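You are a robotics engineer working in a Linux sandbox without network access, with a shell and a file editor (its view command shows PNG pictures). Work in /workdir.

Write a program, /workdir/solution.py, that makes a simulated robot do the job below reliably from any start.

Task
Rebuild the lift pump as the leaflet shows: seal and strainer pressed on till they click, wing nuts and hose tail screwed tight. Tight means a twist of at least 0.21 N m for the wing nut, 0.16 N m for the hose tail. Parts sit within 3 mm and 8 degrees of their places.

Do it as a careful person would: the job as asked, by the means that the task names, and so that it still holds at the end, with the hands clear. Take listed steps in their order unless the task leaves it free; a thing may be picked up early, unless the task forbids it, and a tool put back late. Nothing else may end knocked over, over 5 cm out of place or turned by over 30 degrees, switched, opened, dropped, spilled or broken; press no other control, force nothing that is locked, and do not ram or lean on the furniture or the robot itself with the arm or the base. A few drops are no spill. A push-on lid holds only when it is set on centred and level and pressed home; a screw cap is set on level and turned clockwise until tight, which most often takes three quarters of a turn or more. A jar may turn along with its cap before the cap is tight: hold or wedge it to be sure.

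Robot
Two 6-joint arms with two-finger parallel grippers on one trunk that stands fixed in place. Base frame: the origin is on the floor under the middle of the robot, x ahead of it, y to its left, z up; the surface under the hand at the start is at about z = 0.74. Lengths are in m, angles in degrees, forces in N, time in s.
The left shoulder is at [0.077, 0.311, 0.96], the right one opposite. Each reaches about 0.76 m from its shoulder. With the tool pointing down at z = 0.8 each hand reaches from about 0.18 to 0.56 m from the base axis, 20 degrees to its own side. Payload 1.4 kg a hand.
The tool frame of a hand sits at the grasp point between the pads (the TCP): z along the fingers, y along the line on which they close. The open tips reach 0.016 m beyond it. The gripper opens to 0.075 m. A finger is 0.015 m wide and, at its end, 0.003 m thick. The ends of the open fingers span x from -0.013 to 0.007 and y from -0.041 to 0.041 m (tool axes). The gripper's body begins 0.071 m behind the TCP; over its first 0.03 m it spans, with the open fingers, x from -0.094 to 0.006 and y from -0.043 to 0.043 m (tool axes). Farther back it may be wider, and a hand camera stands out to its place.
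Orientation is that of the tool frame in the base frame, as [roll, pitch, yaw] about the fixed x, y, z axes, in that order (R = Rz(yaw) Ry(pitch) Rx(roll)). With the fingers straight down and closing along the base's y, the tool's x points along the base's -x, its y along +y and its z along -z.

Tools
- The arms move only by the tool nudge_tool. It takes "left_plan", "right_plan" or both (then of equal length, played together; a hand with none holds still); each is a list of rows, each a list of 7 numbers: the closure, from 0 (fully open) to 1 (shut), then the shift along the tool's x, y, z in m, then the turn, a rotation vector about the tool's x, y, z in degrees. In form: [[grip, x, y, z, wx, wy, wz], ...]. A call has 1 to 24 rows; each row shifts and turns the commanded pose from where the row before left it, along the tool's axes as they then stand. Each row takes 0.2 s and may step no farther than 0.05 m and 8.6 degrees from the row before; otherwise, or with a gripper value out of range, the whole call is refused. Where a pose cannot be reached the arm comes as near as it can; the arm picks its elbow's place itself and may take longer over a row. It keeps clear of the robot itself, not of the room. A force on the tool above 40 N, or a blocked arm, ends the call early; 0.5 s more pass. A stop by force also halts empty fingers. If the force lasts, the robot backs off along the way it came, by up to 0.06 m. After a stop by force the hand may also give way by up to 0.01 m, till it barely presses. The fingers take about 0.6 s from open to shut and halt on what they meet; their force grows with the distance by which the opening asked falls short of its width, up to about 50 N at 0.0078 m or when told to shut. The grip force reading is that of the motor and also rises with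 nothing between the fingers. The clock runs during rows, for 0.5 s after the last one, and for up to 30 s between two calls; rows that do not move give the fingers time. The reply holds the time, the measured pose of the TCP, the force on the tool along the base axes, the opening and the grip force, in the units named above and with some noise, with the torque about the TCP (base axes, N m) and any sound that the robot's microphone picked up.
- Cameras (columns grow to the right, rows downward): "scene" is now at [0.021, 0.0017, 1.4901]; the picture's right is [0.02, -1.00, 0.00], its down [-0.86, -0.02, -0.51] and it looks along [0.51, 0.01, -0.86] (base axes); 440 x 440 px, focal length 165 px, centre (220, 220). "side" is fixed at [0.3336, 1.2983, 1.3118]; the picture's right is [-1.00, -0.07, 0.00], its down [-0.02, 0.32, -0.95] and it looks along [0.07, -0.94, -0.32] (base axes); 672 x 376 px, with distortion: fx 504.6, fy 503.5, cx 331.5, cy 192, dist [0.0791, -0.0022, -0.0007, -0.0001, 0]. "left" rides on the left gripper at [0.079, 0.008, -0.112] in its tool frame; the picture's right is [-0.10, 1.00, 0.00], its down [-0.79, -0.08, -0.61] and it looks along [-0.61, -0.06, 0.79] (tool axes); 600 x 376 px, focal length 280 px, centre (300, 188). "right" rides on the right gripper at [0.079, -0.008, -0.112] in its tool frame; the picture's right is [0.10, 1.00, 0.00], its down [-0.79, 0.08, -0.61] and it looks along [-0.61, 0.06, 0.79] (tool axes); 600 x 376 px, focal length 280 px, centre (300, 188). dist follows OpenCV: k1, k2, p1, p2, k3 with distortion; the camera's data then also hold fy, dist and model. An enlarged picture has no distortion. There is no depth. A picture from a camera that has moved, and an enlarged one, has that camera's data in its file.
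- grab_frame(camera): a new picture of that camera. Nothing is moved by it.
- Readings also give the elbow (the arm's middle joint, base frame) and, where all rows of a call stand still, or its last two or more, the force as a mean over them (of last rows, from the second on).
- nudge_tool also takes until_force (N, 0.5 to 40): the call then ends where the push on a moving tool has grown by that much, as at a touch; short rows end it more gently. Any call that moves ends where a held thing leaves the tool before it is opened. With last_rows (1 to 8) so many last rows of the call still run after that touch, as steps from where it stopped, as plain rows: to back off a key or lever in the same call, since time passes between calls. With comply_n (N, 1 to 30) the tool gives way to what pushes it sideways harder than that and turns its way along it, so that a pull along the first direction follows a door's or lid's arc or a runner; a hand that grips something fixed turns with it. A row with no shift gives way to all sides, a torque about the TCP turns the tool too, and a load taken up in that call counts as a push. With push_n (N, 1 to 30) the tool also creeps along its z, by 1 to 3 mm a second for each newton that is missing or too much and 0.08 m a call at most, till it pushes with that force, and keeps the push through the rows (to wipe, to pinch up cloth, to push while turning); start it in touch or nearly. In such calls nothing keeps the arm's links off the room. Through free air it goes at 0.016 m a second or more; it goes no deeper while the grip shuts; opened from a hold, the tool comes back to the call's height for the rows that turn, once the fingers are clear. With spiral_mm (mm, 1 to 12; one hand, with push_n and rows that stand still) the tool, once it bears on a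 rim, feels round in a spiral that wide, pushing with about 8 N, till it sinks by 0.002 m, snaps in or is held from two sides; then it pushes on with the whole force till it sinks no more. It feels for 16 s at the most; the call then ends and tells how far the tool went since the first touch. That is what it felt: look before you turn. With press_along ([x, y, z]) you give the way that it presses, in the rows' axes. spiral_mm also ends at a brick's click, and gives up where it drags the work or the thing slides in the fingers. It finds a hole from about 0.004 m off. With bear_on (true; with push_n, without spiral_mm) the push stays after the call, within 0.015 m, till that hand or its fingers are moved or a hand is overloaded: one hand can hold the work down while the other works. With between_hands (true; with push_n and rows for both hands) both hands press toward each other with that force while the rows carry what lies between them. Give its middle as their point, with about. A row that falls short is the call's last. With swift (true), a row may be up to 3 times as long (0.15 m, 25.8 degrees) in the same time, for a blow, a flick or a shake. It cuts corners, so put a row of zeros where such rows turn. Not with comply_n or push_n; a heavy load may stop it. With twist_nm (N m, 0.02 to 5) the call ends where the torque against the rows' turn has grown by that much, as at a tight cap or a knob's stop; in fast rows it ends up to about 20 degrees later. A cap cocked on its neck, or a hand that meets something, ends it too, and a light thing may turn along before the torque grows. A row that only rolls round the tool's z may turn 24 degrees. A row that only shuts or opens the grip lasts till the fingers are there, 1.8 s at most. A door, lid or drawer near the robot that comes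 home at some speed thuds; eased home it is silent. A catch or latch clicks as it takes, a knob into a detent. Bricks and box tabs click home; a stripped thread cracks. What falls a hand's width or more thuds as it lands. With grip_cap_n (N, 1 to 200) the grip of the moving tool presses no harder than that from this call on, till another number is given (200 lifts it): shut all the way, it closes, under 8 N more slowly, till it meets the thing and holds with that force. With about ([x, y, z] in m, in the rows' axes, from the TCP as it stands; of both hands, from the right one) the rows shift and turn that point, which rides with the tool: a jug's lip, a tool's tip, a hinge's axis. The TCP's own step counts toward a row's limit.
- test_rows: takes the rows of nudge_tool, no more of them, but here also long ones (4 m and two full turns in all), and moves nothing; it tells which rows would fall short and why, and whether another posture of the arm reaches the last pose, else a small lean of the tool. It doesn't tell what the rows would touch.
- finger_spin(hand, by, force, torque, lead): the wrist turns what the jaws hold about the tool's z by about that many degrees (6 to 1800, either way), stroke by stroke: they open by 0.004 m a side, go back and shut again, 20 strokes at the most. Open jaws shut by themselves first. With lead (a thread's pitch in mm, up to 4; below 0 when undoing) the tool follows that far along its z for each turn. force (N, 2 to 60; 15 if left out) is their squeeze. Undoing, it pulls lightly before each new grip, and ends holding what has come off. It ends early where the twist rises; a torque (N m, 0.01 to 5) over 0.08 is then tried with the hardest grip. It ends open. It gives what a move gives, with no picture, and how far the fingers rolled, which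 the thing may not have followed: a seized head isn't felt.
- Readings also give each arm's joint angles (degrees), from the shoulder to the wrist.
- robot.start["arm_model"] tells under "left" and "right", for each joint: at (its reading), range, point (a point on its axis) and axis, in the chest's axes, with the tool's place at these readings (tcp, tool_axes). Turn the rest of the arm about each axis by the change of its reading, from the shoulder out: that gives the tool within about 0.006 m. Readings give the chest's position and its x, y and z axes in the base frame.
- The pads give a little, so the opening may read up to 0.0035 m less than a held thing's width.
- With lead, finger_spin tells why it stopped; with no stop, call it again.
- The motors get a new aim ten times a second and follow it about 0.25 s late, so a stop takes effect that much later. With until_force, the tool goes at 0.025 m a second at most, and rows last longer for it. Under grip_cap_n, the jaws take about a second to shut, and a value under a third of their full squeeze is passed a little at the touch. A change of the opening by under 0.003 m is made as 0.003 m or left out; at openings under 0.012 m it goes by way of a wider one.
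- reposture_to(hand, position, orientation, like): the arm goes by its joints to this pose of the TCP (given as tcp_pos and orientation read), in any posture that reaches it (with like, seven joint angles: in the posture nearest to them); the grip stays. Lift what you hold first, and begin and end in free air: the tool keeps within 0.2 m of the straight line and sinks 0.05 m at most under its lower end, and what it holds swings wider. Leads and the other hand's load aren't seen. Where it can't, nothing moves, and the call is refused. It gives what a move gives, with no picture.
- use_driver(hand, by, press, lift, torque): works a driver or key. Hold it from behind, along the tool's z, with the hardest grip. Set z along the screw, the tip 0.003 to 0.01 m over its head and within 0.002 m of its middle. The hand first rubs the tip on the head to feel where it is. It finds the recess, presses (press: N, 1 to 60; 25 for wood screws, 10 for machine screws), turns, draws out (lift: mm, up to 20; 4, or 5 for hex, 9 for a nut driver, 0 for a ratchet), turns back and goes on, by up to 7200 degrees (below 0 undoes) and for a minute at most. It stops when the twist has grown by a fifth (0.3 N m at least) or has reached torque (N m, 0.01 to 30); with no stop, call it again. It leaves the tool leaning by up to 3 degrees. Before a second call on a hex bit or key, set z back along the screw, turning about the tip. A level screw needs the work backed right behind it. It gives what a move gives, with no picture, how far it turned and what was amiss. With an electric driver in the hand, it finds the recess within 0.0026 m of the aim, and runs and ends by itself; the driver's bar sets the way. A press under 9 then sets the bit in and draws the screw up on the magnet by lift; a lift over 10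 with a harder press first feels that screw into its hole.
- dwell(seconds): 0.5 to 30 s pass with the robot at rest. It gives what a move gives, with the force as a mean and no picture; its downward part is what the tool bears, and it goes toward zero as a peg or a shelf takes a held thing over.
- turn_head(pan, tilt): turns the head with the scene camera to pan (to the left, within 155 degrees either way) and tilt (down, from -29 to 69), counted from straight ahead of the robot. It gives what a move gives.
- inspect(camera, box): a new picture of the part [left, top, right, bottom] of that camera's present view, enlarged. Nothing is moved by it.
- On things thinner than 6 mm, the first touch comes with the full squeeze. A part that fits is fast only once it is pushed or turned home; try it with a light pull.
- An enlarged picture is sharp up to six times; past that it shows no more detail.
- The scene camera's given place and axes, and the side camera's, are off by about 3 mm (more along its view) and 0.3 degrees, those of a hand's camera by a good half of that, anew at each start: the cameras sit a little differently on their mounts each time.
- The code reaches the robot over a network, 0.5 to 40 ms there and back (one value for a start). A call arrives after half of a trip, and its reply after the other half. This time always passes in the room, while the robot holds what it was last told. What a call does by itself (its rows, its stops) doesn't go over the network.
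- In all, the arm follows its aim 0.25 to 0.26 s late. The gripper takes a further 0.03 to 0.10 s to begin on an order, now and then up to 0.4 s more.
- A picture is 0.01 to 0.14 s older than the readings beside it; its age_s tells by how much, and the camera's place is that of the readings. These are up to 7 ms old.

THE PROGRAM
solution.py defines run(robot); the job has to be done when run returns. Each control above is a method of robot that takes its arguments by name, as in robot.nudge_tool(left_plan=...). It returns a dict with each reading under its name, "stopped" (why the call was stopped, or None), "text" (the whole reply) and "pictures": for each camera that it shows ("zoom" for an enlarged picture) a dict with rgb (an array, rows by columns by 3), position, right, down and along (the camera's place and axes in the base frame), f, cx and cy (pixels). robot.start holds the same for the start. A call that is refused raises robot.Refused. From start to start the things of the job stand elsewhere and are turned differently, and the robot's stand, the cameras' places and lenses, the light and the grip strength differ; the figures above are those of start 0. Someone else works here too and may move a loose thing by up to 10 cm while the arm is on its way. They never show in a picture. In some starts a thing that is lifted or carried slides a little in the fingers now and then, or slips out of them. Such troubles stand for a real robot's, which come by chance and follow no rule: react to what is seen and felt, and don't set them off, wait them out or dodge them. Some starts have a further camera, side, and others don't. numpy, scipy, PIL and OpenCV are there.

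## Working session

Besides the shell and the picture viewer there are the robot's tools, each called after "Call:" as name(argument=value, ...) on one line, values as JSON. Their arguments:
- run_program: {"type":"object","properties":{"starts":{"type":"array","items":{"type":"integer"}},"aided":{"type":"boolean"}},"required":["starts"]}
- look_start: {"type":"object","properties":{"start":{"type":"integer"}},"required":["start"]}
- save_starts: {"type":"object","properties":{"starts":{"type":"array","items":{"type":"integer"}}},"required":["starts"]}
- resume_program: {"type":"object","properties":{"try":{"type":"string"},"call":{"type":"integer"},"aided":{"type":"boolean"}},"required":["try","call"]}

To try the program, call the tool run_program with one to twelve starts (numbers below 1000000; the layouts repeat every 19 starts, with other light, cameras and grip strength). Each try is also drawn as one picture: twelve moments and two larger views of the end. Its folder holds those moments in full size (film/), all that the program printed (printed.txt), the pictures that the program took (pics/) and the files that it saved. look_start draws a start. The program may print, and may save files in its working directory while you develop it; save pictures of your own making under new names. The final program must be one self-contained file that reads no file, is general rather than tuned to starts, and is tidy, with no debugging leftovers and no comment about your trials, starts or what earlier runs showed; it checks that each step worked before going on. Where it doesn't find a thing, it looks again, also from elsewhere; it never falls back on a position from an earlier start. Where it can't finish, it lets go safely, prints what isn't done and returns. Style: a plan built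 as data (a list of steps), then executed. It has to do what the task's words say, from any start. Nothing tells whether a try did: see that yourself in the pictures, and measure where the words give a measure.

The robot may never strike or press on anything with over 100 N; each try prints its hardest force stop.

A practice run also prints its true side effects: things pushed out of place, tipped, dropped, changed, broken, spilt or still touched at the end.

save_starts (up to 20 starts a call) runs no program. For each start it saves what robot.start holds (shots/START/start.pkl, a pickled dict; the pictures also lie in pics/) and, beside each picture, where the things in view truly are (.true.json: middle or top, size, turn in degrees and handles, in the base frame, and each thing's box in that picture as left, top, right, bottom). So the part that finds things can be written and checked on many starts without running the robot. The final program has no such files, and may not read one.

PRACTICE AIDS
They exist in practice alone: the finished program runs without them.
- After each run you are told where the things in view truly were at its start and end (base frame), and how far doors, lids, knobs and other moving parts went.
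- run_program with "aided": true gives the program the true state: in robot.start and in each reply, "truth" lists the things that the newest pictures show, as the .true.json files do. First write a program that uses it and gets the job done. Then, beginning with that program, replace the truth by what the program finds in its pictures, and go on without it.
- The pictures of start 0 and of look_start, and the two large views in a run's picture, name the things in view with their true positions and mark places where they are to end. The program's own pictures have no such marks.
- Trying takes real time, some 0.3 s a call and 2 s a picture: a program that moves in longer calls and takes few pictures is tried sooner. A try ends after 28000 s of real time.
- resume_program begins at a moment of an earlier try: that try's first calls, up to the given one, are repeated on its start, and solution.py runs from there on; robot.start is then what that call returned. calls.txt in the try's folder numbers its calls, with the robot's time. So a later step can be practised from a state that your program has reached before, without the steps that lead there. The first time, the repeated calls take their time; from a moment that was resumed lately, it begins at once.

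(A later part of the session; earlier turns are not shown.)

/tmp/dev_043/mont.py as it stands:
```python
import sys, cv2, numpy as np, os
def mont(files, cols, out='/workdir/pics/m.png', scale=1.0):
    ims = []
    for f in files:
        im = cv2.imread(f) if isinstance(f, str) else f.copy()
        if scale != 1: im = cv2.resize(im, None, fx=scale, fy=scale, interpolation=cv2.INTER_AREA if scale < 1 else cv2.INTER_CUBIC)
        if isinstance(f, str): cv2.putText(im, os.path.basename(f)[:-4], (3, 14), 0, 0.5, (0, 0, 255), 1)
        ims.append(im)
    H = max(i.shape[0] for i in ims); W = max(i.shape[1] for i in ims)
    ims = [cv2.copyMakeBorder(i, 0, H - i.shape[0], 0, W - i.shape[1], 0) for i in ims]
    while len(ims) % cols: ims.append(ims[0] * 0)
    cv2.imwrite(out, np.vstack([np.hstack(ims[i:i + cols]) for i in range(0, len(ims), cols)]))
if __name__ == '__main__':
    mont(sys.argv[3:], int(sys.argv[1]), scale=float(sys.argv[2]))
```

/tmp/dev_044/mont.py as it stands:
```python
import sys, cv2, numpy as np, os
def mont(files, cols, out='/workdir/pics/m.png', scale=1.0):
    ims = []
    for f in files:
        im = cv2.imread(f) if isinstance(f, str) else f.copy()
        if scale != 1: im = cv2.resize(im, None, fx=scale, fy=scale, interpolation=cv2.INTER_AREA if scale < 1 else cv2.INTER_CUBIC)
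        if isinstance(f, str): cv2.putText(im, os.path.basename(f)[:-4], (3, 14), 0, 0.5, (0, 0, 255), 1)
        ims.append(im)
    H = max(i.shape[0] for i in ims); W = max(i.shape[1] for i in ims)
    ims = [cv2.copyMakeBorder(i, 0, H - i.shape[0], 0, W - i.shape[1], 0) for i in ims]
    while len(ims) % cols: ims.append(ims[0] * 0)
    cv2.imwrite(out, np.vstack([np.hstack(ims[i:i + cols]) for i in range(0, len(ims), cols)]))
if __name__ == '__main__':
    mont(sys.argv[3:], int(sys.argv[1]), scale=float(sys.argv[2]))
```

```bash
cd /workdir && d=runs/044_start111; python3 dev/mont.py 3 0.6 $d/o141*.jpg $d/o145*.jpg $d/o150*.jpg $d/o153*.jpg $d/o155*.jpg $d/o158*.jpg && cp pics/m.png pics/m1.png; python3 -c "
import cv2,glob
im=cv2.imread(glob.glob('$d/o138*.jpg')[0]); print(im.shape); cv2.imwrite('pics/m2.png', im)"; cat dev/find.py
```

```text
(880, 1320, 3)


# ---------------------------------------------------------------- finding things

def overview(robot):
    """The scene camera's view of the table, put together from enlarged pieces."""
    wide = robot.grab_frame(camera='scene')['pictures']['scene']
    at, size, side, zoom = camera_pose(wide), np.array(wide['rgb'].shape[1::-1]), 88, 5
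    corners = Picture(wide, at).project(grid((190, 800), (-480, 480), [TABLE_TOP]).reshape(-1, 3))
    low, high = np.clip([corners.min(0), corners.max(0)], 0, size).astype(int)
    count = np.minimum(np.ceil((high - low) / side).astype(int), size // side)
    left, top = np.minimum(low, size - side * count).tolist()

    def piece(u, v):
        rgb = robot.inspect(camera='scene', box=[u, v, u + side, v + side])['pictures']['zoom']['rgb']
        exposure = wide['rgb'][v:v + side, u:u + side].mean((0, 1)) / (rgb.mean((0, 1)) + 0.01)
        return cv2.resize(rgb, (zoom * side, zoom * side)) * exposure

    rgb = np.vstack([np.hstack([piece(left + side * i, top + side * j) for i in range(count[0])]) for j in range(count[1])])
    return Picture(dict(rgb=rgb, f=zoom * wide['f'], cx=zoom * (wide['cx'] - left), cy=zoom * (wide['cy'] - top)), at)


def find_board(picture, others):
    """The kit's pose in the overview."""
    guesses = [pose((x, 0, BOARD_TOP)) @ spin(a) for x in (340, 440, 540) for a in (-12, -6, 0, 6, 12)]
    fits = []
    for _, T, guess in search(picture.shrunk(4), KIT, guesses, 36)[:3]:
        T = pose(picture.on_level(picture.project(T[:3, 3]), BOARD_TOP), guess[:3, :3])
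        fits.append(fit([picture], KIT, T, T, spread((20, 20, 5), (0.5, 0.5, 5)), others, (24, 16, 10, 6, 4, 3)))
    best = max(fits, key=lambda result: result.share, default=None)
    if best is None or best.share < 0.4:
        raise Trouble('the kit is not to be seen')
    return best.T


def find_leaflet(picture, board):
    """The pose of the leaflet, which stands behind the kit; or None."""
    guesses = [pose((board[0, 3] + 175, y, TABLE_TOP)) @ spin(a) for y in (-90, 0, 90) for a in range(-15, 16, 3)]
    fits, others = [], [(KIT, board)]
    for _, T, guess in search(picture.shrunk(4), LEAFLET, guesses, 18, others)[:8]:
        T = pose(picture.on_level(picture.project(T[:3, 3]), TABLE_TOP), guess[:3, :3])
        fits.append(fit([picture], LEAFLET, T, T, spread((20, 20, 0.5), (0.2, 0.2, 5)), others, (24, 16, 10, 6, 4)))
    fits = [result for result in fits if result.share > 0.45 and BOARD.distance((inv(board) @ result.T)[None, :3, 3]) > 18]
    return max(fits, key=lambda result: result.share).T if fits else None


def wood_colour(picture, board, others=()):
    X = apply(board, grid(range(-115, 116, 10), range(-280, 281, 10), [0]).reshape(-1, 3))
    X = X[picture.contains(X) & ~picture.hidden(X, [(PUMP, board), *others])]
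    return np.median(picture.sample(picture.project(X)[None])[0], 0)


def likeness(bench, picture, part, others):
    """How much each pixel has the part's colour and not the ground's; nothing where other things are known to be."""
    tint, shade = picture.tint(picture.smooth), np.log((picture.smooth[..., 1] + 4) / (picture.wood[1] + 4))
    ground = 3.3
    for end in (np.array([0.27, -0.22]), bench.table_tint):
        along = np.clip(tint @ end / (end @ end), 0, 1.1)
        ground = np.minimum(ground, norm(tint - along[..., None] * end) / 0.045)
    like = 0.5 + 0.5 * np.tanh((ground ** 2 - norm((tint - part.tint) / part.tint_spread) ** 2) / 4)
    like *= np.clip(0.5 + 4 * np.minimum(shade - part.shades[0], part.shades[1] - shade), 0, 1)
    v, u = np.nonzero(like > 0.05)
    X = picture.on_level(np.c_[u, v], TABLE_TOP)
    known = np.zeros(like.shape, np.uint8)
    known[v, u] = ~bench.on_table(X - 10 * EX) | picture.hidden(X, others) | (bench.from_clutter(X) < 3)
    return np.where(cv2.dilate(known, np.ones((3, 3))), 0, like).astype(np.float32)


def touch_down(bench, part, T, eye):
    """T slid along the line of sight till the part just touches what it lies on."""
    slides = np.arange(-12, 12.1, 0.75)[:, None] * unit(apply(T, part.middle) - eye)
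    P = apply(T, part.points[::2]) + slides[:, None]
    gaps = bench.gaps(P.reshape(-1, 3), things=bench.built).reshape(len(slides), -1).min(1)
    return shifted(T, slides[(np.abs(gaps) + 0.1 * norm(slides)).argmin()])


def rest_turns(part):
    """The turns that a part may have on level ground, each with its roll."""
    return [(rot(EZ * yaw) @ rot(EX * tilt) @ rot(EZ * roll), roll)
            for tilt, roll, _ in part.rests for yaw in range(0, 360 if tilt % 180 else part.period, 15)]


def ways_to_lie(bench, picture, part, pixel):
    """Poses that a part may have whose middle shows at the pixel."""
    def lying(R, level):
        T = shifted(part.standing(R), level * EZ)
        middle = apply(T, part.middle)
        return shifted(T, picture.on_level(pixel, middle[2]) - middle)

    rests, middle = rest_turns(part), picture.on_level(pixel, TABLE_TOP + 15)
    disc = np.array([polar(r, a) for r in np.arange(part.radius + 3, 0, -3) for a in range(0, 360, 10)])
    heights = bench.ground(middle + disc)
    poses = [lying(R, level) for level in np.unique(heights) for R, _ in rests]
    if np.ptp(heights) > 5:
        edge = np.cross(unit((heights > heights.min()) @ disc + 1e-6 * EX), EZ)
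        poses += [lying(rot(edge * lean) @ R, heights.min())
                  for lean in range(15, int(1500 / part.radius), 15) for R, roll in rests if not roll]
    return poses


def read_marks(picture, part, T):
    """Of the poses that show the same outline as T, the one that the impeller's flat or the strainer's slots bear out."""
    def brightness(at, P):
        return np.log(picture.sample(picture.project(apply(at, P))[None])[0].sum(1) + 12)

    if part is IMPELLER:
        flat = grid((-1, 0, 1), [-3.5], [15]).reshape(-1, 3)
        return max((T @ spin(a) for a in range(0, 360, 60)), key=lambda at: brightness(at, flat).sum())
    if part is STRAINER and abs(T[2, 2]) > 0.7:
        flip = turned(np.eye(4), part.middle, 180 * EX)
        T = T if T[2, 2] > 0 else T @ flip
        ring = np.abs(np.fft.rfft(brightness(T, [polar(10, a, 22) for a in range(0, 360, 5)])))
        return T if ring[12] > 3 * np.median(ring[8:17]) + 0.3 else T @ flip
    return T


class Sighting:
    """A pose of a part, with how well its edges (share) and its colour (overlap) bear it out."""

    def __init__(self, T, share=0.0, overlap=0.0, score=-1.0):
        self.T, self.share, self.overlap, self.score = T, share, overlap, score
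        self.merit = share + overlap
        self.sure = share > 0.2 and share + self.merit > 0.87


def identify(bench, picture, part, guesses, reach, others, leaning=False):
    """The best Sighting of a part within reach (mm) of the guessed poses; leaning lets it lean on flat ground too."""
    best, middle = Sighting(guesses[0]), apply(guesses[0], part.middle)
    if not picture.contains(middle):
        return best
    picture, scale = picture.cut(middle, 1.3 * part.radius + reach), picture.scale(middle)
    small = picture.shrunk(int(np.clip(round(part.radius * scale / 16), 1, 6)))
    like = likeness(bench, small, part, others)
    paint, others = (1.35 * like - 0.35) / 300, [*others, (BOARD, bench.board)]
    reaches = [int(np.clip(r * scale, 3, 14)) for r in (2.5, 1.8, 1.2, 0.7, 0.5)]

    def covered(T):
        uv, inside = small.silhouette(part, T)
        return uv[inside]

    def oddness(T):
        """What speaks against a pose: that the part leans, hovers or is sunk into the kit."""
        ground = bench.gaps(apply(T, part.points[::3]), things=bench.built).min()
        return min(0.15, part.leans(T[2, :3]).min() / 120) + np.clip(0.06 * (abs(ground) - 2.5), 0, 0.2)

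    found, eye = [], picture.at[:3, 3]
    for score, T, guess in search(small, part.shape, guesses, reach * small.scale(middle), others, paint, covered)[:60]:
        ray, start = apply(T, part.middle) - eye, apply(guess, part.middle) - eye
        level = ray * (1, 1, 100)
        T = shifted(guess, ray * (level @ start) / (level @ ray) - start)
        found.append((oddness(T) - score, T))
    for _, T in sorted(found, key=lambda match: match[0])[:8]:
        lean = 1 if abs(T[2, 2]) > 0.99 else 4
        if leaning or not bench.is_flat(apply(T, part.middle), part.radius + 3):
            T = fit([picture], part.shape, T, T, spread((10, 10, 4), (15, 15, 30)), others, reaches[:4]).T
            T, lean = touch_down(bench, part, T, eye), 5
        doubt = spread((10, 10, 0.8), (lean, lean, 30)) + spread(0, (0, 0, 8), T[:3, :3])
        result = fit([picture], part.shape, T, T, doubt, others, reaches)
        uv, inside = small.silhouette(part, result.T)
        values = ndimage.map_coordinates(like, uv[:, ::-1].T, order=1)
        inside &= ~small.hidden(small.on_level(uv, apply(result.T, part.middle)[2]), others)
        inside &= bench.from_clutter(small.on_level(uv, TABLE_TOP)) > 3
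        overlap = values[inside].sum() / (inside.sum() + values[~inside].sum() + 5)
        score = (1.35 * values[inside] - 0.35).sum() / 300 + result.worth - oddness(result.T)
        if score > best.score:
            best = Sighting(result.T, result.share, overlap, score)
    return best


def blobs(bench, picture, part, others):
    """Pixels at which much of a part's colour is gathered, the strongest first."""
    scale = picture.scale(picture.on_level(picture.size / 2, BOARD_TOP))
    small = picture.shrunk(max(1, int(scale * 2.5)))
    radius = part.radius * scale * small.f / picture.f
    mass = cv2.GaussianBlur(likeness(bench, small, part, others), (0, 0), 0.55 * radius, borderType=cv2.BORDER_CONSTANT)
    v, u = np.nonzero((mass == ndimage.maximum_filter(mass, int(1.5 * radius))) & (mass > 0.06))
    return (np.c_[u, v][np.argsort(-mass[v, u])] - small.c) * picture.f / small.f + picture.c


def spot(bench, picture, part, others, pixels):
    """Sightings of a kind of part, lying in any way, at the pixels; the surest first."""
    def seen_as(kind, pixel):
        return identify(bench, picture, kind, ways_to_lie(bench, picture, kind, pixel), 0.5 * kind.radius, others)

    found = []
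    for pixel in pixels:
        sighting = seen_as(part, pixel)
        if sighting.merit > 0.4 and (part not in LOOKALIKES or seen_as(LOOKALIKES[part], pixel).merit < sighting.merit + 0.05):
            found.append(sighting)
    return sorted(found, key=lambda sighting: -sighting.merit)


def perches(bench, picture, part, top, others):
    """Fits, by the edges alone, of a part that lies anyhow on the pump, round the point top; the best first."""
    small = picture.shrunk(int(np.clip(round(part.radius * picture.scale(top) / 20), 1, 4)))
    taken, scale = np.zeros(small.size[::-1]), small.scale(top)
    for thing in bench.built:
        if thing.part is part:
            cv2.circle(taken, small.project(thing.middle).astype(int).tolist(), int(0.6 * part.radius * scale), -1, -1)
    leans = [np.eye(3)] + [rot(polar(lean, a)) for lean in (14, 28) for a in range(0, 360, 60)]
    guesses = [pose(top) @ part.standing(lean @ R) for R, roll in rest_turns(part) if not roll for lean in leans]
    found = search(small, part.shape, guesses, 50 * scale, others, taken, lambda T: small.project(apply(T, part.middle[None])))
    fits = [fit([picture], part.shape, T, T, spread(10, 15), others, (16, 12, 8, 5, 3, 3)) for _, T, _ in found[:20]]
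    return sorted([result for result in fits if result.share > 0.3], key=lambda result: -result.worth)


def trace(picture, part, guesses, reach, doubt, others):
    """The best Fit of a part's edges alone, within reach (mm) of the guessed poses."""
    middle = apply(guesses[0], part.middle)
    small = picture.shrunk(int(np.clip(picture.scale(middle) / 2.5, 1, 4)))
    found = search(small, part.shape, guesses, reach * small.scale(middle), others)[:3]
    fits = [fit([picture], part.shape, T, guess, doubt, others) for _, T, guess in found]
    return max(fits, key=lambda result: result.worth, default=Fit(guesses[0]))
```

View /workdir/pics/m1.png

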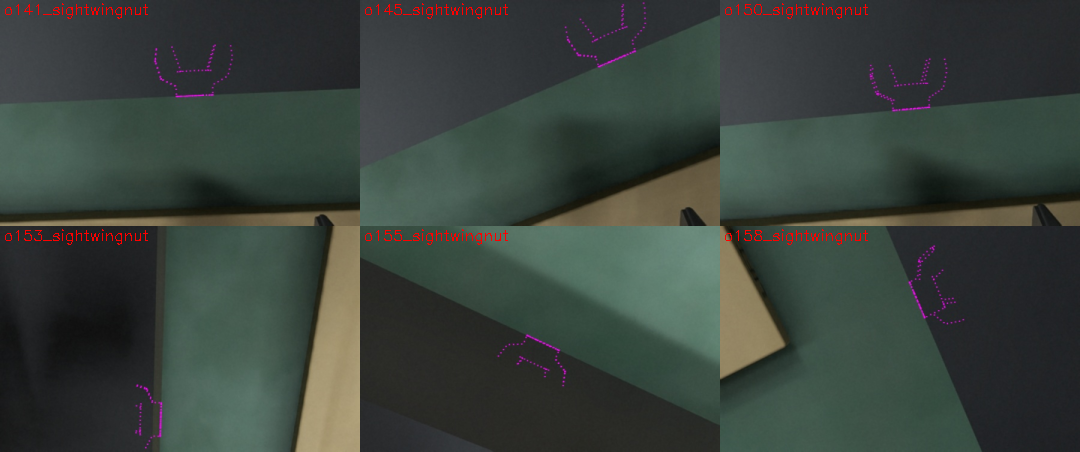

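View /workdir/pics/m2.png

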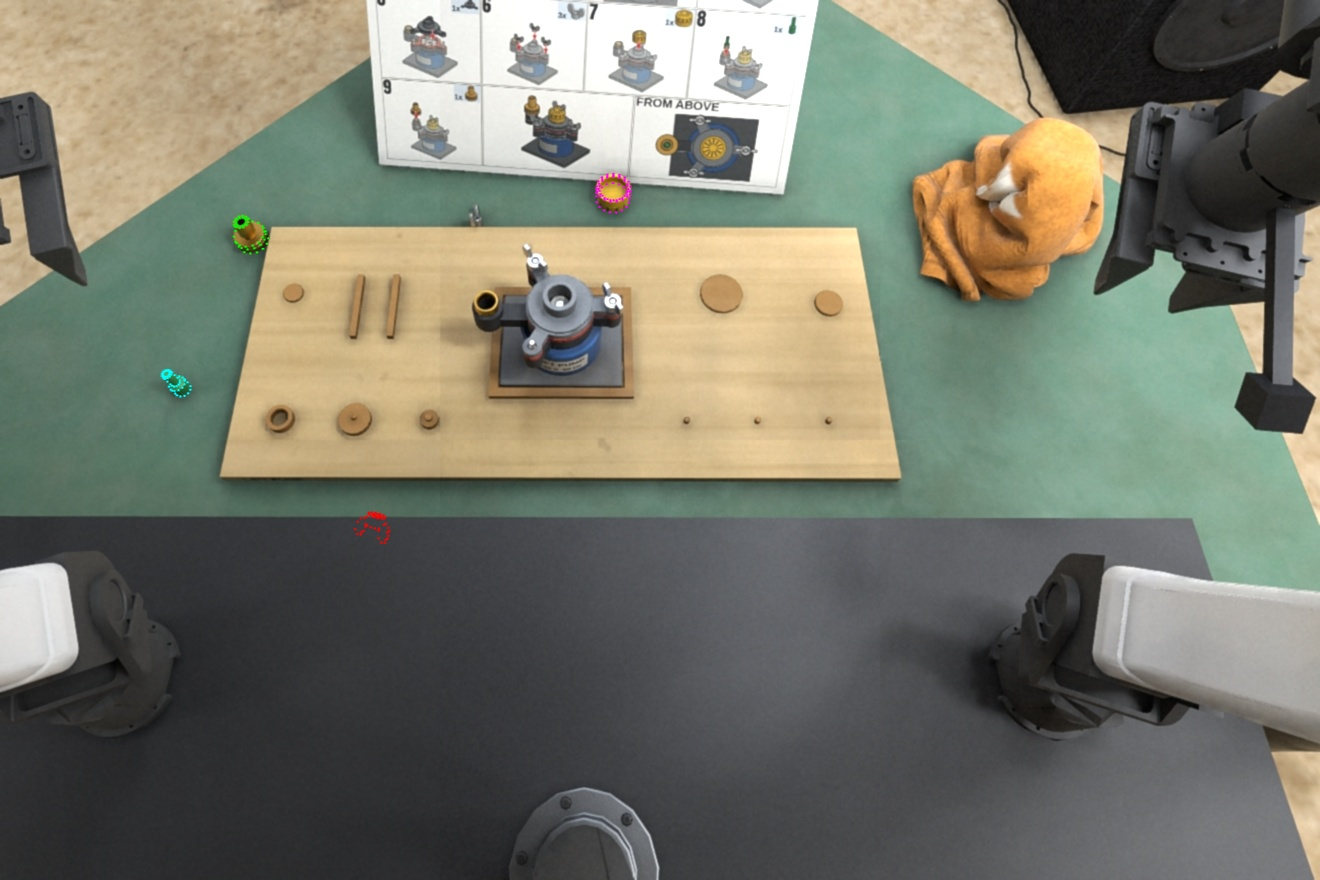

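```bash
cd /workdir && python3 t68.py 36 | cut -c1-120
```

```text
--- (True, False, np.False_)
nt91 roll3 x-3 d3.5 t-21 s-7 044/100  705   op 28.3 ok | 0 0 0 0 0 0
nt90 roll2 x-4 d5.5 t-20 s2 036/92  596   op 28.4 ok | 2 1 3 -14 -0 -0
nt89 roll2 x-3 d3.5 t-19 s-4 044/113  367   op 28.8 ok | 1 0 -1 7 3 2
nt89 roll4 x1 d5.0 t-19 s0 036/40  690   op 0.0 FAIL@lift  take Trouble the fingers miss | 
nt89 roll6 x-3 d3.5 t-19 s12 044/97  597   op 16.0 FAIL@carry left | 
nt94 roll0 x-3 d3.5 t-14 s3 044/104  390   op 29.0 ok | -2 0 0 -3 -2 -0
nt92 roll0 x-1 d5.0 t-12 s-4 036/40  190   op 29.0 ok | 1 0 0 -9 -0 -1
nt91 roll4 x-3 d3.5 t-11 s4 044/105  371   op 28.9 ok | -1 0 -0 -12 0 -2
nt95 roll2 x-3 d3.5 t-10 s-0 044/102  341 R  op 26.9 ok | -0 0 0 -5 1 -1
nt92 roll2 x-3 d3.5 t-8 s0 036/51  179   op 29.0 ok | -1 0 -2 -1 2 -1
nt87 roll2 x-1 d5.0 t-7 s-6 044/97  326   op 28.9 ok | -1 -0 -1 12 6 1
nt92 roll1 x-1 d5.0 t-5 s0 044/99  329 R  op 18.4 ok | 2 -1 0 5 -15 -6
nt87 roll3 x-3 d3.5 t-3 s0 036/43  455   op 28.9 ok | -0 0 -1 -0 -1 1
nt89 roll1 x1 d5.0 t-1 s-3 044/99  371   op 28.7 FAIL@carry left | -1 0 -0 15 -0 -1
nt90 roll2 x-4 d5.5 t-0 s0 044/100  391   op 28.5 ok | -1 -0 -1 11 -0 1
nt90 roll3 x-4 d5.5 t-0 s1 043/62  256   op 28.6 ok | 2 0 -1 -18 0 -0
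nt93 roll1 x-3 d3.5 t0 s0 044/104  576 R  op 26.0 ok | -1 0 -1 -0 -0 1
nt93 roll3 x-3 d3.5 t-0 s0 036/46  188 R  op 28.1 ok | -1 -0 -1 3 -1 0
nt1 roll0 x-4 d10.0 t9 s-0 036/92  618  D op 28.4 ok | -1 -0 -1 1 -1 2
nt1 roll0 x-4 d10.0 t9 s-0 044/100  729  D op 28.5 ok | 0 0 -1 0 -1 1
nt1 roll0 x-4 d10.0 t9 s-0 044/102  389  D op 28.5 ok | 0 -0 -1 -1 -1 -2
nt1 roll0 x-4 d10.0 t9 s-0 044/102  522  D op 28.5 ok | -1 0 -0 0 -2 1
nt0 roll0 x-4 d10.0 t10 s-0 044/111  413  D op 28.1 ok | -1 -0 -0 0 -0 -0
nt0 roll0 x-4 d10.0 t10 s-0 044/113  535  D op 28.5 ok | 1 0 0 -1 1 -0
nt0 roll0 x-4 d10.0 t10 s0 036/92  394  D op 28.8 ok | -1 -0 0 -0 -0 -2
nt1 roll0 x-2 d7.0 t10 s0 043/62  499  D op 28.6 ok | -1 0 -1 1 -1 1
nt1 roll0 x-4 d10.0 t10 s-0 036/51  353  D op 28.1 ok | -1 -0 -1 -0 -0 -1
nt1 roll0 x-4 d10.0 t10 s-0 036/92  204  D op 28.8 ok | -1 -0 0 -1 0 -2
nt93 roll0 x0 d3.5 t10 s0 036/47  561 R  op 25.7 ok | -1 0 -1 1 -1 0
nt1 roll0 x-2 d7.0 t11 s-0 044/112  206  D op 28.6 ok | -1 0 -0 0 -0 1
nt1 roll0 x-4 d10.0 t11 s-0 036/51  227  D op 28.7 ok | 0 0 0 0 0 2
nt2 roll1 x-3 d3.5 t18 s0 044/97  625  D op 28.5 ok | -0 -0 1 0 -2 2
nt1 roll0 x-4 d10.0 t19 s0 036/43  354  D op 28.6 ok | 0 -0 1 -1 -1 -3
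nt1 roll0 x-4 d10.0 t19 s0 044/104  635  D op 28.5 ok | 0 -0 1 -1 -1 -3
nt1 roll0 x-4 d10.0 t19 s0 044/99  218  D op 28.7 ok | -1 -0 0 -1 -1 -3
nt0 roll0 x-2 d7.0 t20 s-0 036/43  200  D op 28.5 ok | 0 -0 -1 -1 -1 -2
nt0 roll0 x-2 d7.0 t20 s-0 036/51  491  D op 28.7 ok | -2 0 -1 1 -0 3
nt0 roll0 x-4 d10.0 t20 s-0 036/43  522  D op 28.5 ok | 1 -0 0 -2 0 -4
nt0 roll0 x-4 d10.0 t20 s-0 036/46  256  D op 28.5 ok | -0 -0 0 2 -1 4
nt0 roll0 x-4 d10.0 t20 s-0 043/62  302  D op 28.6 FAIL@carry  check_under Trouble the cover | -2 -0 1 -0 -1 -1
nt0 roll0 x-4 d10.0 t20 s-0 044/100  231  D op 28.2 ok | -1 0 0 -1 -1 -0
nt0 roll0 x-4 d10.0 t20 s-0 044/105  576  D op 28.9 ok | -1 0 -0 1 -1 3
nt0 roll0 x-4 d10.0 t20 s-0 044/106  650  D op 28.8 ok | -0 -0 -0 -1 -0 -2
nt0 roll0 x-4 d10.0 t20 s-0 044/112  583  D op 28.6 ok | -0 -0 0 -1 -0 -2
nt0 roll0 x-4 d10.0 t20 s-0 044/113  237  D op 28.5 ok | -0 0 0 2 -1 3
nt0 roll0 x-4 d10.0 t20 s-0 044/95  230  D op 28.6 ok | 1 0 -0 2 -1 4
nt0 roll0 x-4 d10.0 t20 s-0 044/97  210  D op 28.9 ok | -0 0 -0 1 -0 4
nt0 roll0 x-4 d10.0 t20 s-0 044/99  480  D op 28.7 ok | -2 -0 1 -1 -1 -2
nt0 roll0 x-4 d10.0 t20 s0 043/62  613  D op 28.6 ok | -1 -0 0 1 -1 2
nt0 roll0 x-4 d10.0 t20 s0 044/102  230  D op 28.5 ok | -0 -0 1 -2 -1 -3
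nt0 roll0 x-4 d10.0 t20 s0 044/113  388  D op 28.5 ok | -1 0 0 1 -1 4
nt0 roll0 x-4 d5.5 t20 s0 036/41  212  D op 28.6 ok | -2 0 0 1 -1 3
nt1 roll0 x-4 d10.0 t20 s0 044/112  375  D op 28.6 ok | -1 0 1 -2 -1 -4
nt91 roll0 x-1 d5.0 t20 s-0 044/105  194 R  op 18.3 ok | -0 -1 1 -1 17 3
nt91 roll0 x-1 d5.0 t20 s-0 044/110  194 R  op 18.0 ok | -1 -1 1 -3 -2 7
nt91 roll0 x-1 d5.0 t20 s0 036/91  188 R  op 18.2 ok | -2 -0 2 -2 1 4
nt1 roll0 x-2 d7.0 t21 s-1 044/105  241  D op 28.5 ok | -0 0 -2 0 0 2
nt1 roll0 x-4 d10.0 t21 s-0 044/95  885  D op 28.6 ok | -2 -0 0 -1 -0 -3
nt1 roll0 x-4 d10.0 t21 s-0 044/99  727  D op 28.5 ok | 1 0 -0 1 0 3
nt1 roll0 x-4 d10.0 t21 s-1 036/40  214  D op 28.4 ok | 1 0 -0 1 1 2
nt89 roll0 x1 d5.0 t29 s-0 036/51  329   op 29.0 ok | -0 0 -1 0 -2 0
nt0 roll0 x-2 d7.0 t30 s-0 036/47  212  D op 28.5 ok | -1 0 -2 0 -0 1
nt0 roll0 x-2 d7.0 t30 s-0 044/105  394  D op 28.9 ok | -1 0 -1 -1 -1 -2
nt0 roll0 x-2 d7.0 t30 s0 044/104  214  D op 28.6 ok | -2 -0 1 -1 -1 -2
nt0 roll0 x-4 d10.0 t30 s-0 036/40  344  D op 28.4 ok | 1 0 1 -0 -1 -0
nt0 roll0 x-4 d10.0 t30 s-0 036/41  634  D op 28.6 ok | -1 0 1 -2 -1 -4
nt0 roll0 x-4 d10.0 t30 s-0 044/106  204  D op 28.6 ok | 1 0 0 -3 -1 -6
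nt0 roll0 x-4 d10.0 t30 s0 036/40  732  D op 28.4 ok | 3 -0 -1 0 -1 0
nt0 roll0 x-4 d10.0 t30 s0 036/47  396  D op 28.5 ok | -2 -0 1 -1 1 -2
nt0 roll0 x-4 d10.0 t30 s0 044/100  513  D op 28.1 ok | 1 0 -1 -1 -0 -2
nt90 roll1 x1 d5.0 t30 s0 044/97  186   op 28.9 ok | 2 -0 -1 -0 1 0
nt0 roll0 x-2 d7.0 t40 s-0 044/97  367  D op 28.9 ok | -2 0 -1 7 3 9
nt90 roll0 x1 d5.0 t40 s0 036/41  412   op 29.0 ok | -1 0 1 -0 1 0
nt90 roll0 x3 d3.0 t40 s0 036/40  319   op 28.4 ok | -0 -0 -0 -13 -1 11
nt1 roll0 x-2 d7.0 t41 s-0 036/41  437  D op 28.6 ok | -2 -0 -1 3 -1 4
nt89 roll0 x1 d7.0 t49 s-0 036/51  466   op 29.0 ok | 3 0 -1 2 -1 -4
nt90 roll3 x1 d5.0 t50 s3 044/100  415   op  FAIL@carry left | 
nt1 roll0 x-2 d7.0 t51 s-0 036/91  553  D op 28.6 ok | -0 -0 0 -1 4 -1
nt1 roll0 x-2 d7.0 t51 s0 044/110  526  D op 28.5 ok | -0 -0 -1 5 8 4
--- (True, False, np.True_)
nt92 roll20 x-4 d5.5 t-42 s-4 036/91  212  D op 28.3 FAIL@carry left | -0 -0 0 -12 5 -12
nt91 roll20 x-4 d5.5 t-31 s-3 036/46  427   op 28.9 FAIL@carry left | -2 -0 -1 1 0 -0
nt91 roll22 x-4 d5.5 t-31 s2 036/47  584   op 28.9 ok | -1 0 2 5 1 5
nt94 roll21 x-4 d5.5 t-24 s-2 044/104  600   op 28.9 FAIL@carry left | -0 0 0 1 -1 1
nt93 roll17 x-4 d5.5 t-23 s-1 036/41  188   op 28.5 ok | 1 0 1 -4 -6 -4
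nt93 roll20 x-4 d5.5 t-23 s-3 044/105  218   op 28.9 ok | 0 0 1 -2 -1 -1
nt93 roll20 x-4 d5.5 t-23 s-3 044/99  455   op 28.7 ok | -1 1 2 -5 -1 0
nt93 roll21 x-4 d5.5 t-23 s-3 044/105  552   op 28.9 ok | 0 -0 -0 1 -0 -1
nt93 roll21 x-4 d5.5 t-23 s2 044/111  389   op 28.6 ok | 0 -0 0 -0 -2 -1
nt93 roll21 x-4 d5.5 t-23 s2 044/111  621   op 28.8 FAIL@carry left | -0 0 0 -4 -9 -0
nt92 roll17 x-4 d5.5 t-22 s-2 044/99  702   op 28.7 ok | -2 0 3 -11 -9 -8
nt92 roll20 x-4 d5.5 t-22 s-3 044/106  367   op 28.8 ok | 0 -0 0 1 -1 -1
nt92 roll21 x-4 d5.5 t-22 s-4 044/95  206   op 28.8 ok | -0 -0 1 -2 -1 -1
nt91 roll19 x-4 d5.5 t-21 s5 044/99  352   op 29.1 FAIL@carry left | 
nt91 roll19 x-4 d5.5 t-21 s5 044/99  402   op 18.1 FAIL@carry left | 0 0 0 0 0 0
nt92 roll24 x-4 d5.5 t-20 s-0 044/99  193 R  op 12.5 ok | 0 0 0 0 0 0
nt87 roll16 x-3 d3.5 t-17 s10 044/100  660   op 29.0 ok | 1 -0 -0 2 -3 2
nt94 roll16 x-4 d5.5 t-14 s0 044/102  207   op 28.5 ok | -1 -0 -0 -1 -3 -1
nt94 roll18 x-4 d5.5 t-14 s2 044/99  653   op 27.7 FAIL@carry left | 
nt93 roll18 x-4 d5.5 t-13 s0 044/112  559   op 28.6 ok | -1 0 -0 3 -2 2
nt91 roll17 x-4 d5.5 t-11 s2 044/112  358   op 0.0 FAIL@lift  take Trouble the fingers miss | 
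nt91 roll20 x-2 d7.0 t-11 s-3 044/111  194   op 28.2 FAIL@carry left | 2 -1 0 -4 -0 -5
nt99 roll15 x3 d5.0 t-11 s2 044/111  857   op 0.0 FAIL@lift  take Trouble the fingers miss | 
nt88 roll14 x0 d2.5 t-8 s12 036/47  188   op 28.9 ok | -0 1 1 2 0 1
nt93 roll19 x-2 d7.0 t-3 s-0 044/102  494   op 28.5 FAIL@carry left | -1 -0 1 2 -3 -0
nt90 roll18 x-4 d5.5 t-0 s-2 044/100  182   op 29.0 ok | -1 -0 -0 -0 0 1
nt90 roll19 x-4 d5.5 t-0 s-3 036/92  329   op 28.8 ok | 1 -0 1 -3 0 1
nt94 roll18 x3 d5.0 t6 s-0 043/62  537   op 28.6 ok | -3 0 -0 4 -3 1
nt90 roll19 x-4 d5.5 t10 s-2 044/111  215   op 28.5 FAIL@carry  run Stopped stopped in row 2  | -2 -1 1 2 0 5
nt93 roll18 x3 d5.0 t17 s2 043/62  231   op 28.3 FAIL@carry left | 0 0 0 0 0 0
nt89 roll19 x3 d5.0 t19 s2 044/113  510   op 28.5 ok | -0 1 0 0 1 -2
nt89 roll20 x1 d7.0 t19 s3 036/43  331   op 28.7 ok | -1 -2 1 3 -2 6
nt91 roll18 x3 d5.0 t19 s1 044/100  348   op 28.3 FAIL@carry left | 
nt92 roll19 x3 d5.0 t20 s-0 044/100  637 R  op 26.6 ok | -2 0 0 1 -0 -2
nt90 roll19 x3 d5.0 t30 s3 044/104  189   op 28.7 ok | -1 0 1 1 -1 -2
nt91 roll19 x1 d5.0 t31 s-2 044/106  180   op 28.6 ok | -1 0 2 -1 0 1
nt90 roll18 x1 d5.0 t35 s-0 036/41  609 R  op 27.8 ok | 2 0 1 1 0 -0
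nt91 roll17 x3 d5.0 t35 s-0 044/95  429 R  op 25.8 FAIL@carry left | -0 0 -1 -1 -2 -1
nt92 roll19 x1 d5.0 t35 s-0 036/40  707 R  op 27.8 ok | -0 1 1 -5 1 0
nt89 roll18 x1 d5.0 t39 s1 044/110  218   op 28.5 ok | 1 1 1 -2 -0 -2
nt89 roll19 x1 d5.0 t39 s-2 044/100  205   op 28.6 ok | 0 -0 1 -0 -0 1
nt90 roll18 x1 d5.0 t40 s-1 044/113  213   op 28.5 ok | 1 -0 1 0 1 0
nt90 roll18 x1 d5.0 t40 s1 044/102  366   op 28.5 ok | 2 -0 -0 -1 -0 0
nt90 roll19 x1 d5.0 t40 s-1 044/110  501   op 28.5 ok | 0 -0 1 3 -1 2
nt90 roll19 x1 d5.0 t40 s-2 044/106  347   op 28.6 FAIL@carry left | 1 0 1 -2 0 -2
nt90 roll19 x1 d5.0 t40 s-2 044/110  719   op  FAIL@carry left | 
nt90 roll19 x1 d5.0 t40 s-2 044/95  524   op 28.6 ok | 2 -0 -0 1 0 1
nt90 roll19 x1 d5.0 t40 s-3 044/100  488   op 28.2 ok | 2 2 1 -6 0 -6
nt90 roll19 x1 d5.0 t40 s2 044/100  457   op 28.5 FAIL@carry left | 2 -0 -1 -0 0 1
nt90 roll19 x1 d5.0 t40 s3 043/62  280   op 28.6 ok | 2 1 1 0 1 -4
nt92 roll18 x1 d5.0 t42 s-1 044/112  183   op 28.6 ok | 1 0 1 -1 2 -1
nt92 roll19 x1 d5.0 t42 s-2 044/111  249   op 27.8 FAIL@carry left | 
nt89 roll18 x1 d5.0 t49 s2 036/46  487   op  FAIL@carry left | 
nt89 roll19 x1 d5.0 t49 s1 036/46  232   op 28.5 ok | 2 -1 0 3 -0 2
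nt90 roll19 x1 d5.0 t50 s-2 036/51  203   op 28.4 ok | 2 -1 -0 2 1 4
nt90 roll19 x1 d5.0 t50 s-2 036/92  353   op  FAIL@carry left | 
nt90 roll19 x1 d5.0 t50 s2 036/43  478   op  FAIL@carry left | 
nt90 roll20 x1 d5.0 t50 s-2 036/47  372   op 28.5 ok | 2 -0 1 0 6 -0
nt90 roll20 x1 d5.0 t50 s2 036/43  176   op 28.2 ok | 1 -1 1 3 -2 1
nt90 roll22 x-1 d5.0 t50 s6 036/92  180   op 28.8 ok | 1 0 2 0 3 -0
nt91 roll18 x1 d5.0 t51 s1 036/46  213   op 27.7 FAIL@carry left | 
nt91 roll19 x1 d5.0 t51 s-1 036/91  245   op 28.4 ok | 1 0 3 1 7 1
nt91 roll19 x1 d5.0 t51 s-2 036/91  527   op 28.6 ok | 2 0 -0 -3 2 4
nt91 roll19 x1 d5.0 t51 s2 036/43  498   op 28.5 ok | 2 1 -1 -2 1 -1
nt93 roll19 x1 d5.0 t53 s-1 036/46  387   op  FAIL@carry left | 
--- (True, True, np.False_)
nt118 roll2 x-3 d3.5 t-38 s-2 043/62  588   op 28.8 ok | -2 -1 0 8 -1 -2
nt118 roll0 x-3 d3.5 t-18 s-0 044/111  568   op 29.0 ok | 0 0 0 0 0 0
nt120 roll1 x-1 d5.0 t-5 s0 044/112  535 R  op 14.8 ok | 0 0 0 0 0 0
nt120 roll0 x3 d3.0 t-0 s1 036/46  404   op 28.9 ok | -0 1 0 1 -1 1
nt119 roll0 x3 d3.0 t1 s-1 044/111  311   op 28.9 FAIL@carry left | 
nt119 roll1 x3 d3.0 t1 s1 044/95  500   op 28.8 ok | -1 0 0 -1 -2 1
nt118 roll1 x3 d3.0 t2 s0 043/62  561   op 28.8 ok | 0 0 -0 -1 0 -0
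nt120 roll1 x3 d3.0 t10 s1 044/100  683   op 29.0 ok | 0 0 -0 2 -2 -1
nt117 roll0 x3 d3.0 t13 s0 044/111  367   op 29.0 ok | 1 0 -1 2 0 0
nt117 roll1 x3 d3.0 t13 s-0 044/111  598   op 28.9 ok | -1 -0 -1 2 1 -0
nt117 roll1 x3 d3.0 t13 s0 044/99  680   op 28.9 ok | -2 -0 0 -1 -0 -0
nt116 roll3 x3 d3.0 t16 s-3 044/111  342   op 28.9 ok | 2 0 0 -9 1 -1
nt116 roll8 x3 d3.0 t16 s-8 044/100  434   op 29.0 ok | -1 -0 2 -7 2 -1
nt118 roll1 x0 d3.5 t20 s0 044/95  835 R  op 17.1 ok | 0 0 0 0 0 0
nt116 roll1 x3 d3.0 t26 s8 044/111  279   op 26.0 FAIL@carry left | 
nt116 roll3 x3 d3.0 t26 s8 036/92  371   op 13.7 ok | 0 0 0 0 0 0
nt116 roll5 x3 d3.0 t26 s-4 036/46  464   op 28.9 ok | 2 -0 1 -1 1 2
nt118 roll1 x0 d2.5 t35 s0 044/95  450 R  op 26.3 FAIL@carry left | 
nt116 roll0 x3 d3.0 t36 s-6 044/99  430   op 28.9 ok | 3 0 1 -6 2 -0
nt117 roll0 x3 d5.0 t57 s-0 044/106  624   op 29.0 ok | 1 0 0 -1 1 -0
nt117 roll0 x3 d5.0 t57 s-1 044/95  859   op 28.8 ok | 2 0 -1 -0 1 -0
nt117 roll1 x3 d3.0 t57 s1 043/62  443   op 28.8 ok | 0 1 -1 -1 1 -3
--- (True, True, np.True_)
nt117 roll11 x1 d5.0 t35 s-0 044/95  477 R  op 25.8 ok | 1 0 3 0 -0 0
11 ['nt1 roll0 x1 d5.0 t20 s-1 043/62  467  D op 12.7 FAIL@carry  put_on Trouble the wing nut s | 2 -0 1 -0 -1 1', 'nt0 
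```

```bash
cd /workdir; grep -n "def tool_pose" -A8 dev/geo.py dev/kin.py; grep -n "^def " dev/geo.py | cut -c1-120; cat dev/x25.py | head -40; sed -n '/^def fit/,$p' dev/vis.py; sed -n '/def silhouette/,/^$/p' dev/vis.py
```

```text
dev/kin.py:18:def tool_pose(p, yaw, tilt):
dev/kin.py-19-    """Fingers down, leaning by tilt toward the bearing yaw, the camera behind them."""
dev/kin.py-20-    return pose(p, rot(EZ * yaw) @ rot(-EY * tilt) @ np.diag([-1.0, 1.0, -1.0]))
dev/kin.py-21-
dev/kin.py-22-
dev/kin.py-23-class Chain:
dev/kin.py-24-    """Kinematics of an arm: a turret, three joints in its plane (as complex numbers), wrist yaw and roll."""
dev/kin.py-25-
dev/kin.py-26-    def __init__(self, start, hand):
18:def rot(vec):
23:def rotvec(R):
27:def pose(p=(0, 0, 0), R=None):
35:def spin(angle):
39:def turned(T, centre, vec):
44:def inv(T):
48:def apply(T, P):
52:def grid(*axes):
57:def shifted(T, d):
61:def moved(T, d):
66:def gap(A, B):
71:def norm(v):
75:def unit(v):
79:def wrap(angle, period=360.0):
83:def polar(r, angle, z=0.0):
87:def bearing(v):
91:def angle_between(a, b):
95:def rot_onto(a, b):
211:def box(xs, ys, zs, turn=0.0, drawn=True):
215:def tube(inner, outer, z0, z1, at=(0, 0)):
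TRIES = 4
def main(job):
    rng = np.random.default_rng(int(abs(job.robot.start['left_tcp_pos'][0] * 1e4 + job.robot.start['right_tcp_pos'][1] * 1e5)))
    def drop(step, pretend):
        for _ in range(5):
            thing = job.locate(step.part); move = job.reach_for(thing); arm = move.arm
            if job.take(thing, move) and move.direct: break
            job.set_down(arm)
        T = job.fitting_pose(arm, step)
        off = polar(rng.uniform(10, 26), rng.uniform(0, 360))
        if step.part is NUT: off = job.bench.board[:3, 3] - job.seat(step)[:3, 3]; off[2] = 0; off = off * 0.45 + 4 * EZ
        T = shifted(T, off + (step.entry + 5 - step.release) * EZ)
        job.travel(arm, shifted(T, 15 * EZ)); arm.glide(T)
        job.rise(arm, release_opening(arm.held.grasp) + 10)
        arm.look(); log('DROPPED', off, true_of(job.robot, step.part))
        if pretend:
            job.bench.built.append(Thing(step.part, job.seat(step))); del job.todo[0]
        checkpoint(job, 'drop%d' % len(job.todo))
    go = lambda left: job.persist(lambda f: job.advance(left))
    if not (job.persist(job.get_ready) and go(8)): return
    if not (job.persist(lambda f: drop(PLAN[2], True)) and go(7)): return
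    # the cover's step finds the gasket gone
    log('PHASE 2')
    carry = Job.carry_out
    class Done(BaseException): pass
    def bring_or_drop(s, step):
        carry(s, step)
        if step is PLAN[2]: raise Done()
    Job.carry_out = bring_or_drop
    try:
        if not go(6): return
        log('GASKET FAULT NOT SEEN'); return
    except Done: pass
    Job.carry_out = carry
    log('PHASE 3')
    if not job.persist(lambda f: drop(PLAN[3], True)): return
    def screw(s, step, thing): raise Done()
    Job.screw = screw
    try: go(5)
    except Done: log('nut started', len(job.todo))
def fit(pictures, shape, T, mean, cov, others=(), reaches=(12, 8, 5, 3, 3)):
    """Pose of shape from its edges in the pictures, from T on, under a Gaussian prior."""
    prior = np.linalg.inv(cov)
    info, share, count = np.zeros((6, 6)), 0.0, 0
    for reach in reaches:
        seen = []
        for picture in pictures:
            P, n = picture.outline(shape, T, others)
            if len(P):
                uv = picture.project(apply(T, P))
                offset, strength = picture.edges_near(uv, n, reach)
                seen.append((picture, P, n, (uv * n).sum(1)[:, None] + offset, strength))
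        count = sum(len(s[1]) for s in seen)
        if count < 12:
            return Fit(mean)
        for width in np.array([0.6, 0.45, 0.33, 0.25]) * reach:
            info, pull, agree = np.zeros((6, 6)), np.zeros(6), 0.0
            for picture, P, n, target, strength in seen:
                X = apply(T, P)
                miss = target - (picture.project(X) * n).sum(1)[:, None]
                weight = np.tanh(strength / 2) ** 2 / (1 + (miss / width) ** 2) ** 2
                best = weight.argmax(1)[:, None]
                miss, weight = np.take_along_axis(miss, best, 1)[:, 0], np.take_along_axis(weight, best, 1)[:, 0]
                C = picture.local(X)
                g = (picture.f / C[:, 2:] * np.c_[n, -(n * C[:, :2]).sum(1) / C[:, 2]]) @ picture.at[:3, :3].T
                J = np.c_[g, np.radians(np.cross(X - T[:3, 3], g))]
                trust = 1 / (1.0 + len(P) / 100)
                info += trust * (J.T * weight) @ J
                pull += trust * (J.T * weight) @ miss
                agree += weight.sum()
            T = moved(T, np.linalg.solve(info + prior, pull + prior @ gap(T, mean)))
            share = agree / count
    return Fit(T, info, share, count)


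def spread(shift, turn, R=np.eye(3)):
    """Covariance of a pose from standard deviations along and about the axes R."""
    cov = np.zeros((6, 6))
    cov[:3, :3] = R @ np.diag(np.square(np.ones(3) * shift)) @ R.T
    cov[3:, 3:] = R @ np.diag(np.square(np.ones(3) * turn)) @ R.T
    return cov
    def silhouette(self, part, T):
        """Pixels of a grid over a part, and which of them it covers."""
        middle = apply(T, part.middle)
        steps = np.linspace(-1.25, 1.25, 27) * part.radius * self.scale(middle)
        uv = self.project(middle) + grid(steps, steps).reshape(-1, 2)
        return uv, self.hidden(self.at[:3, 3] + 2000 * self.ray(uv), [(part.shape, T)])
```

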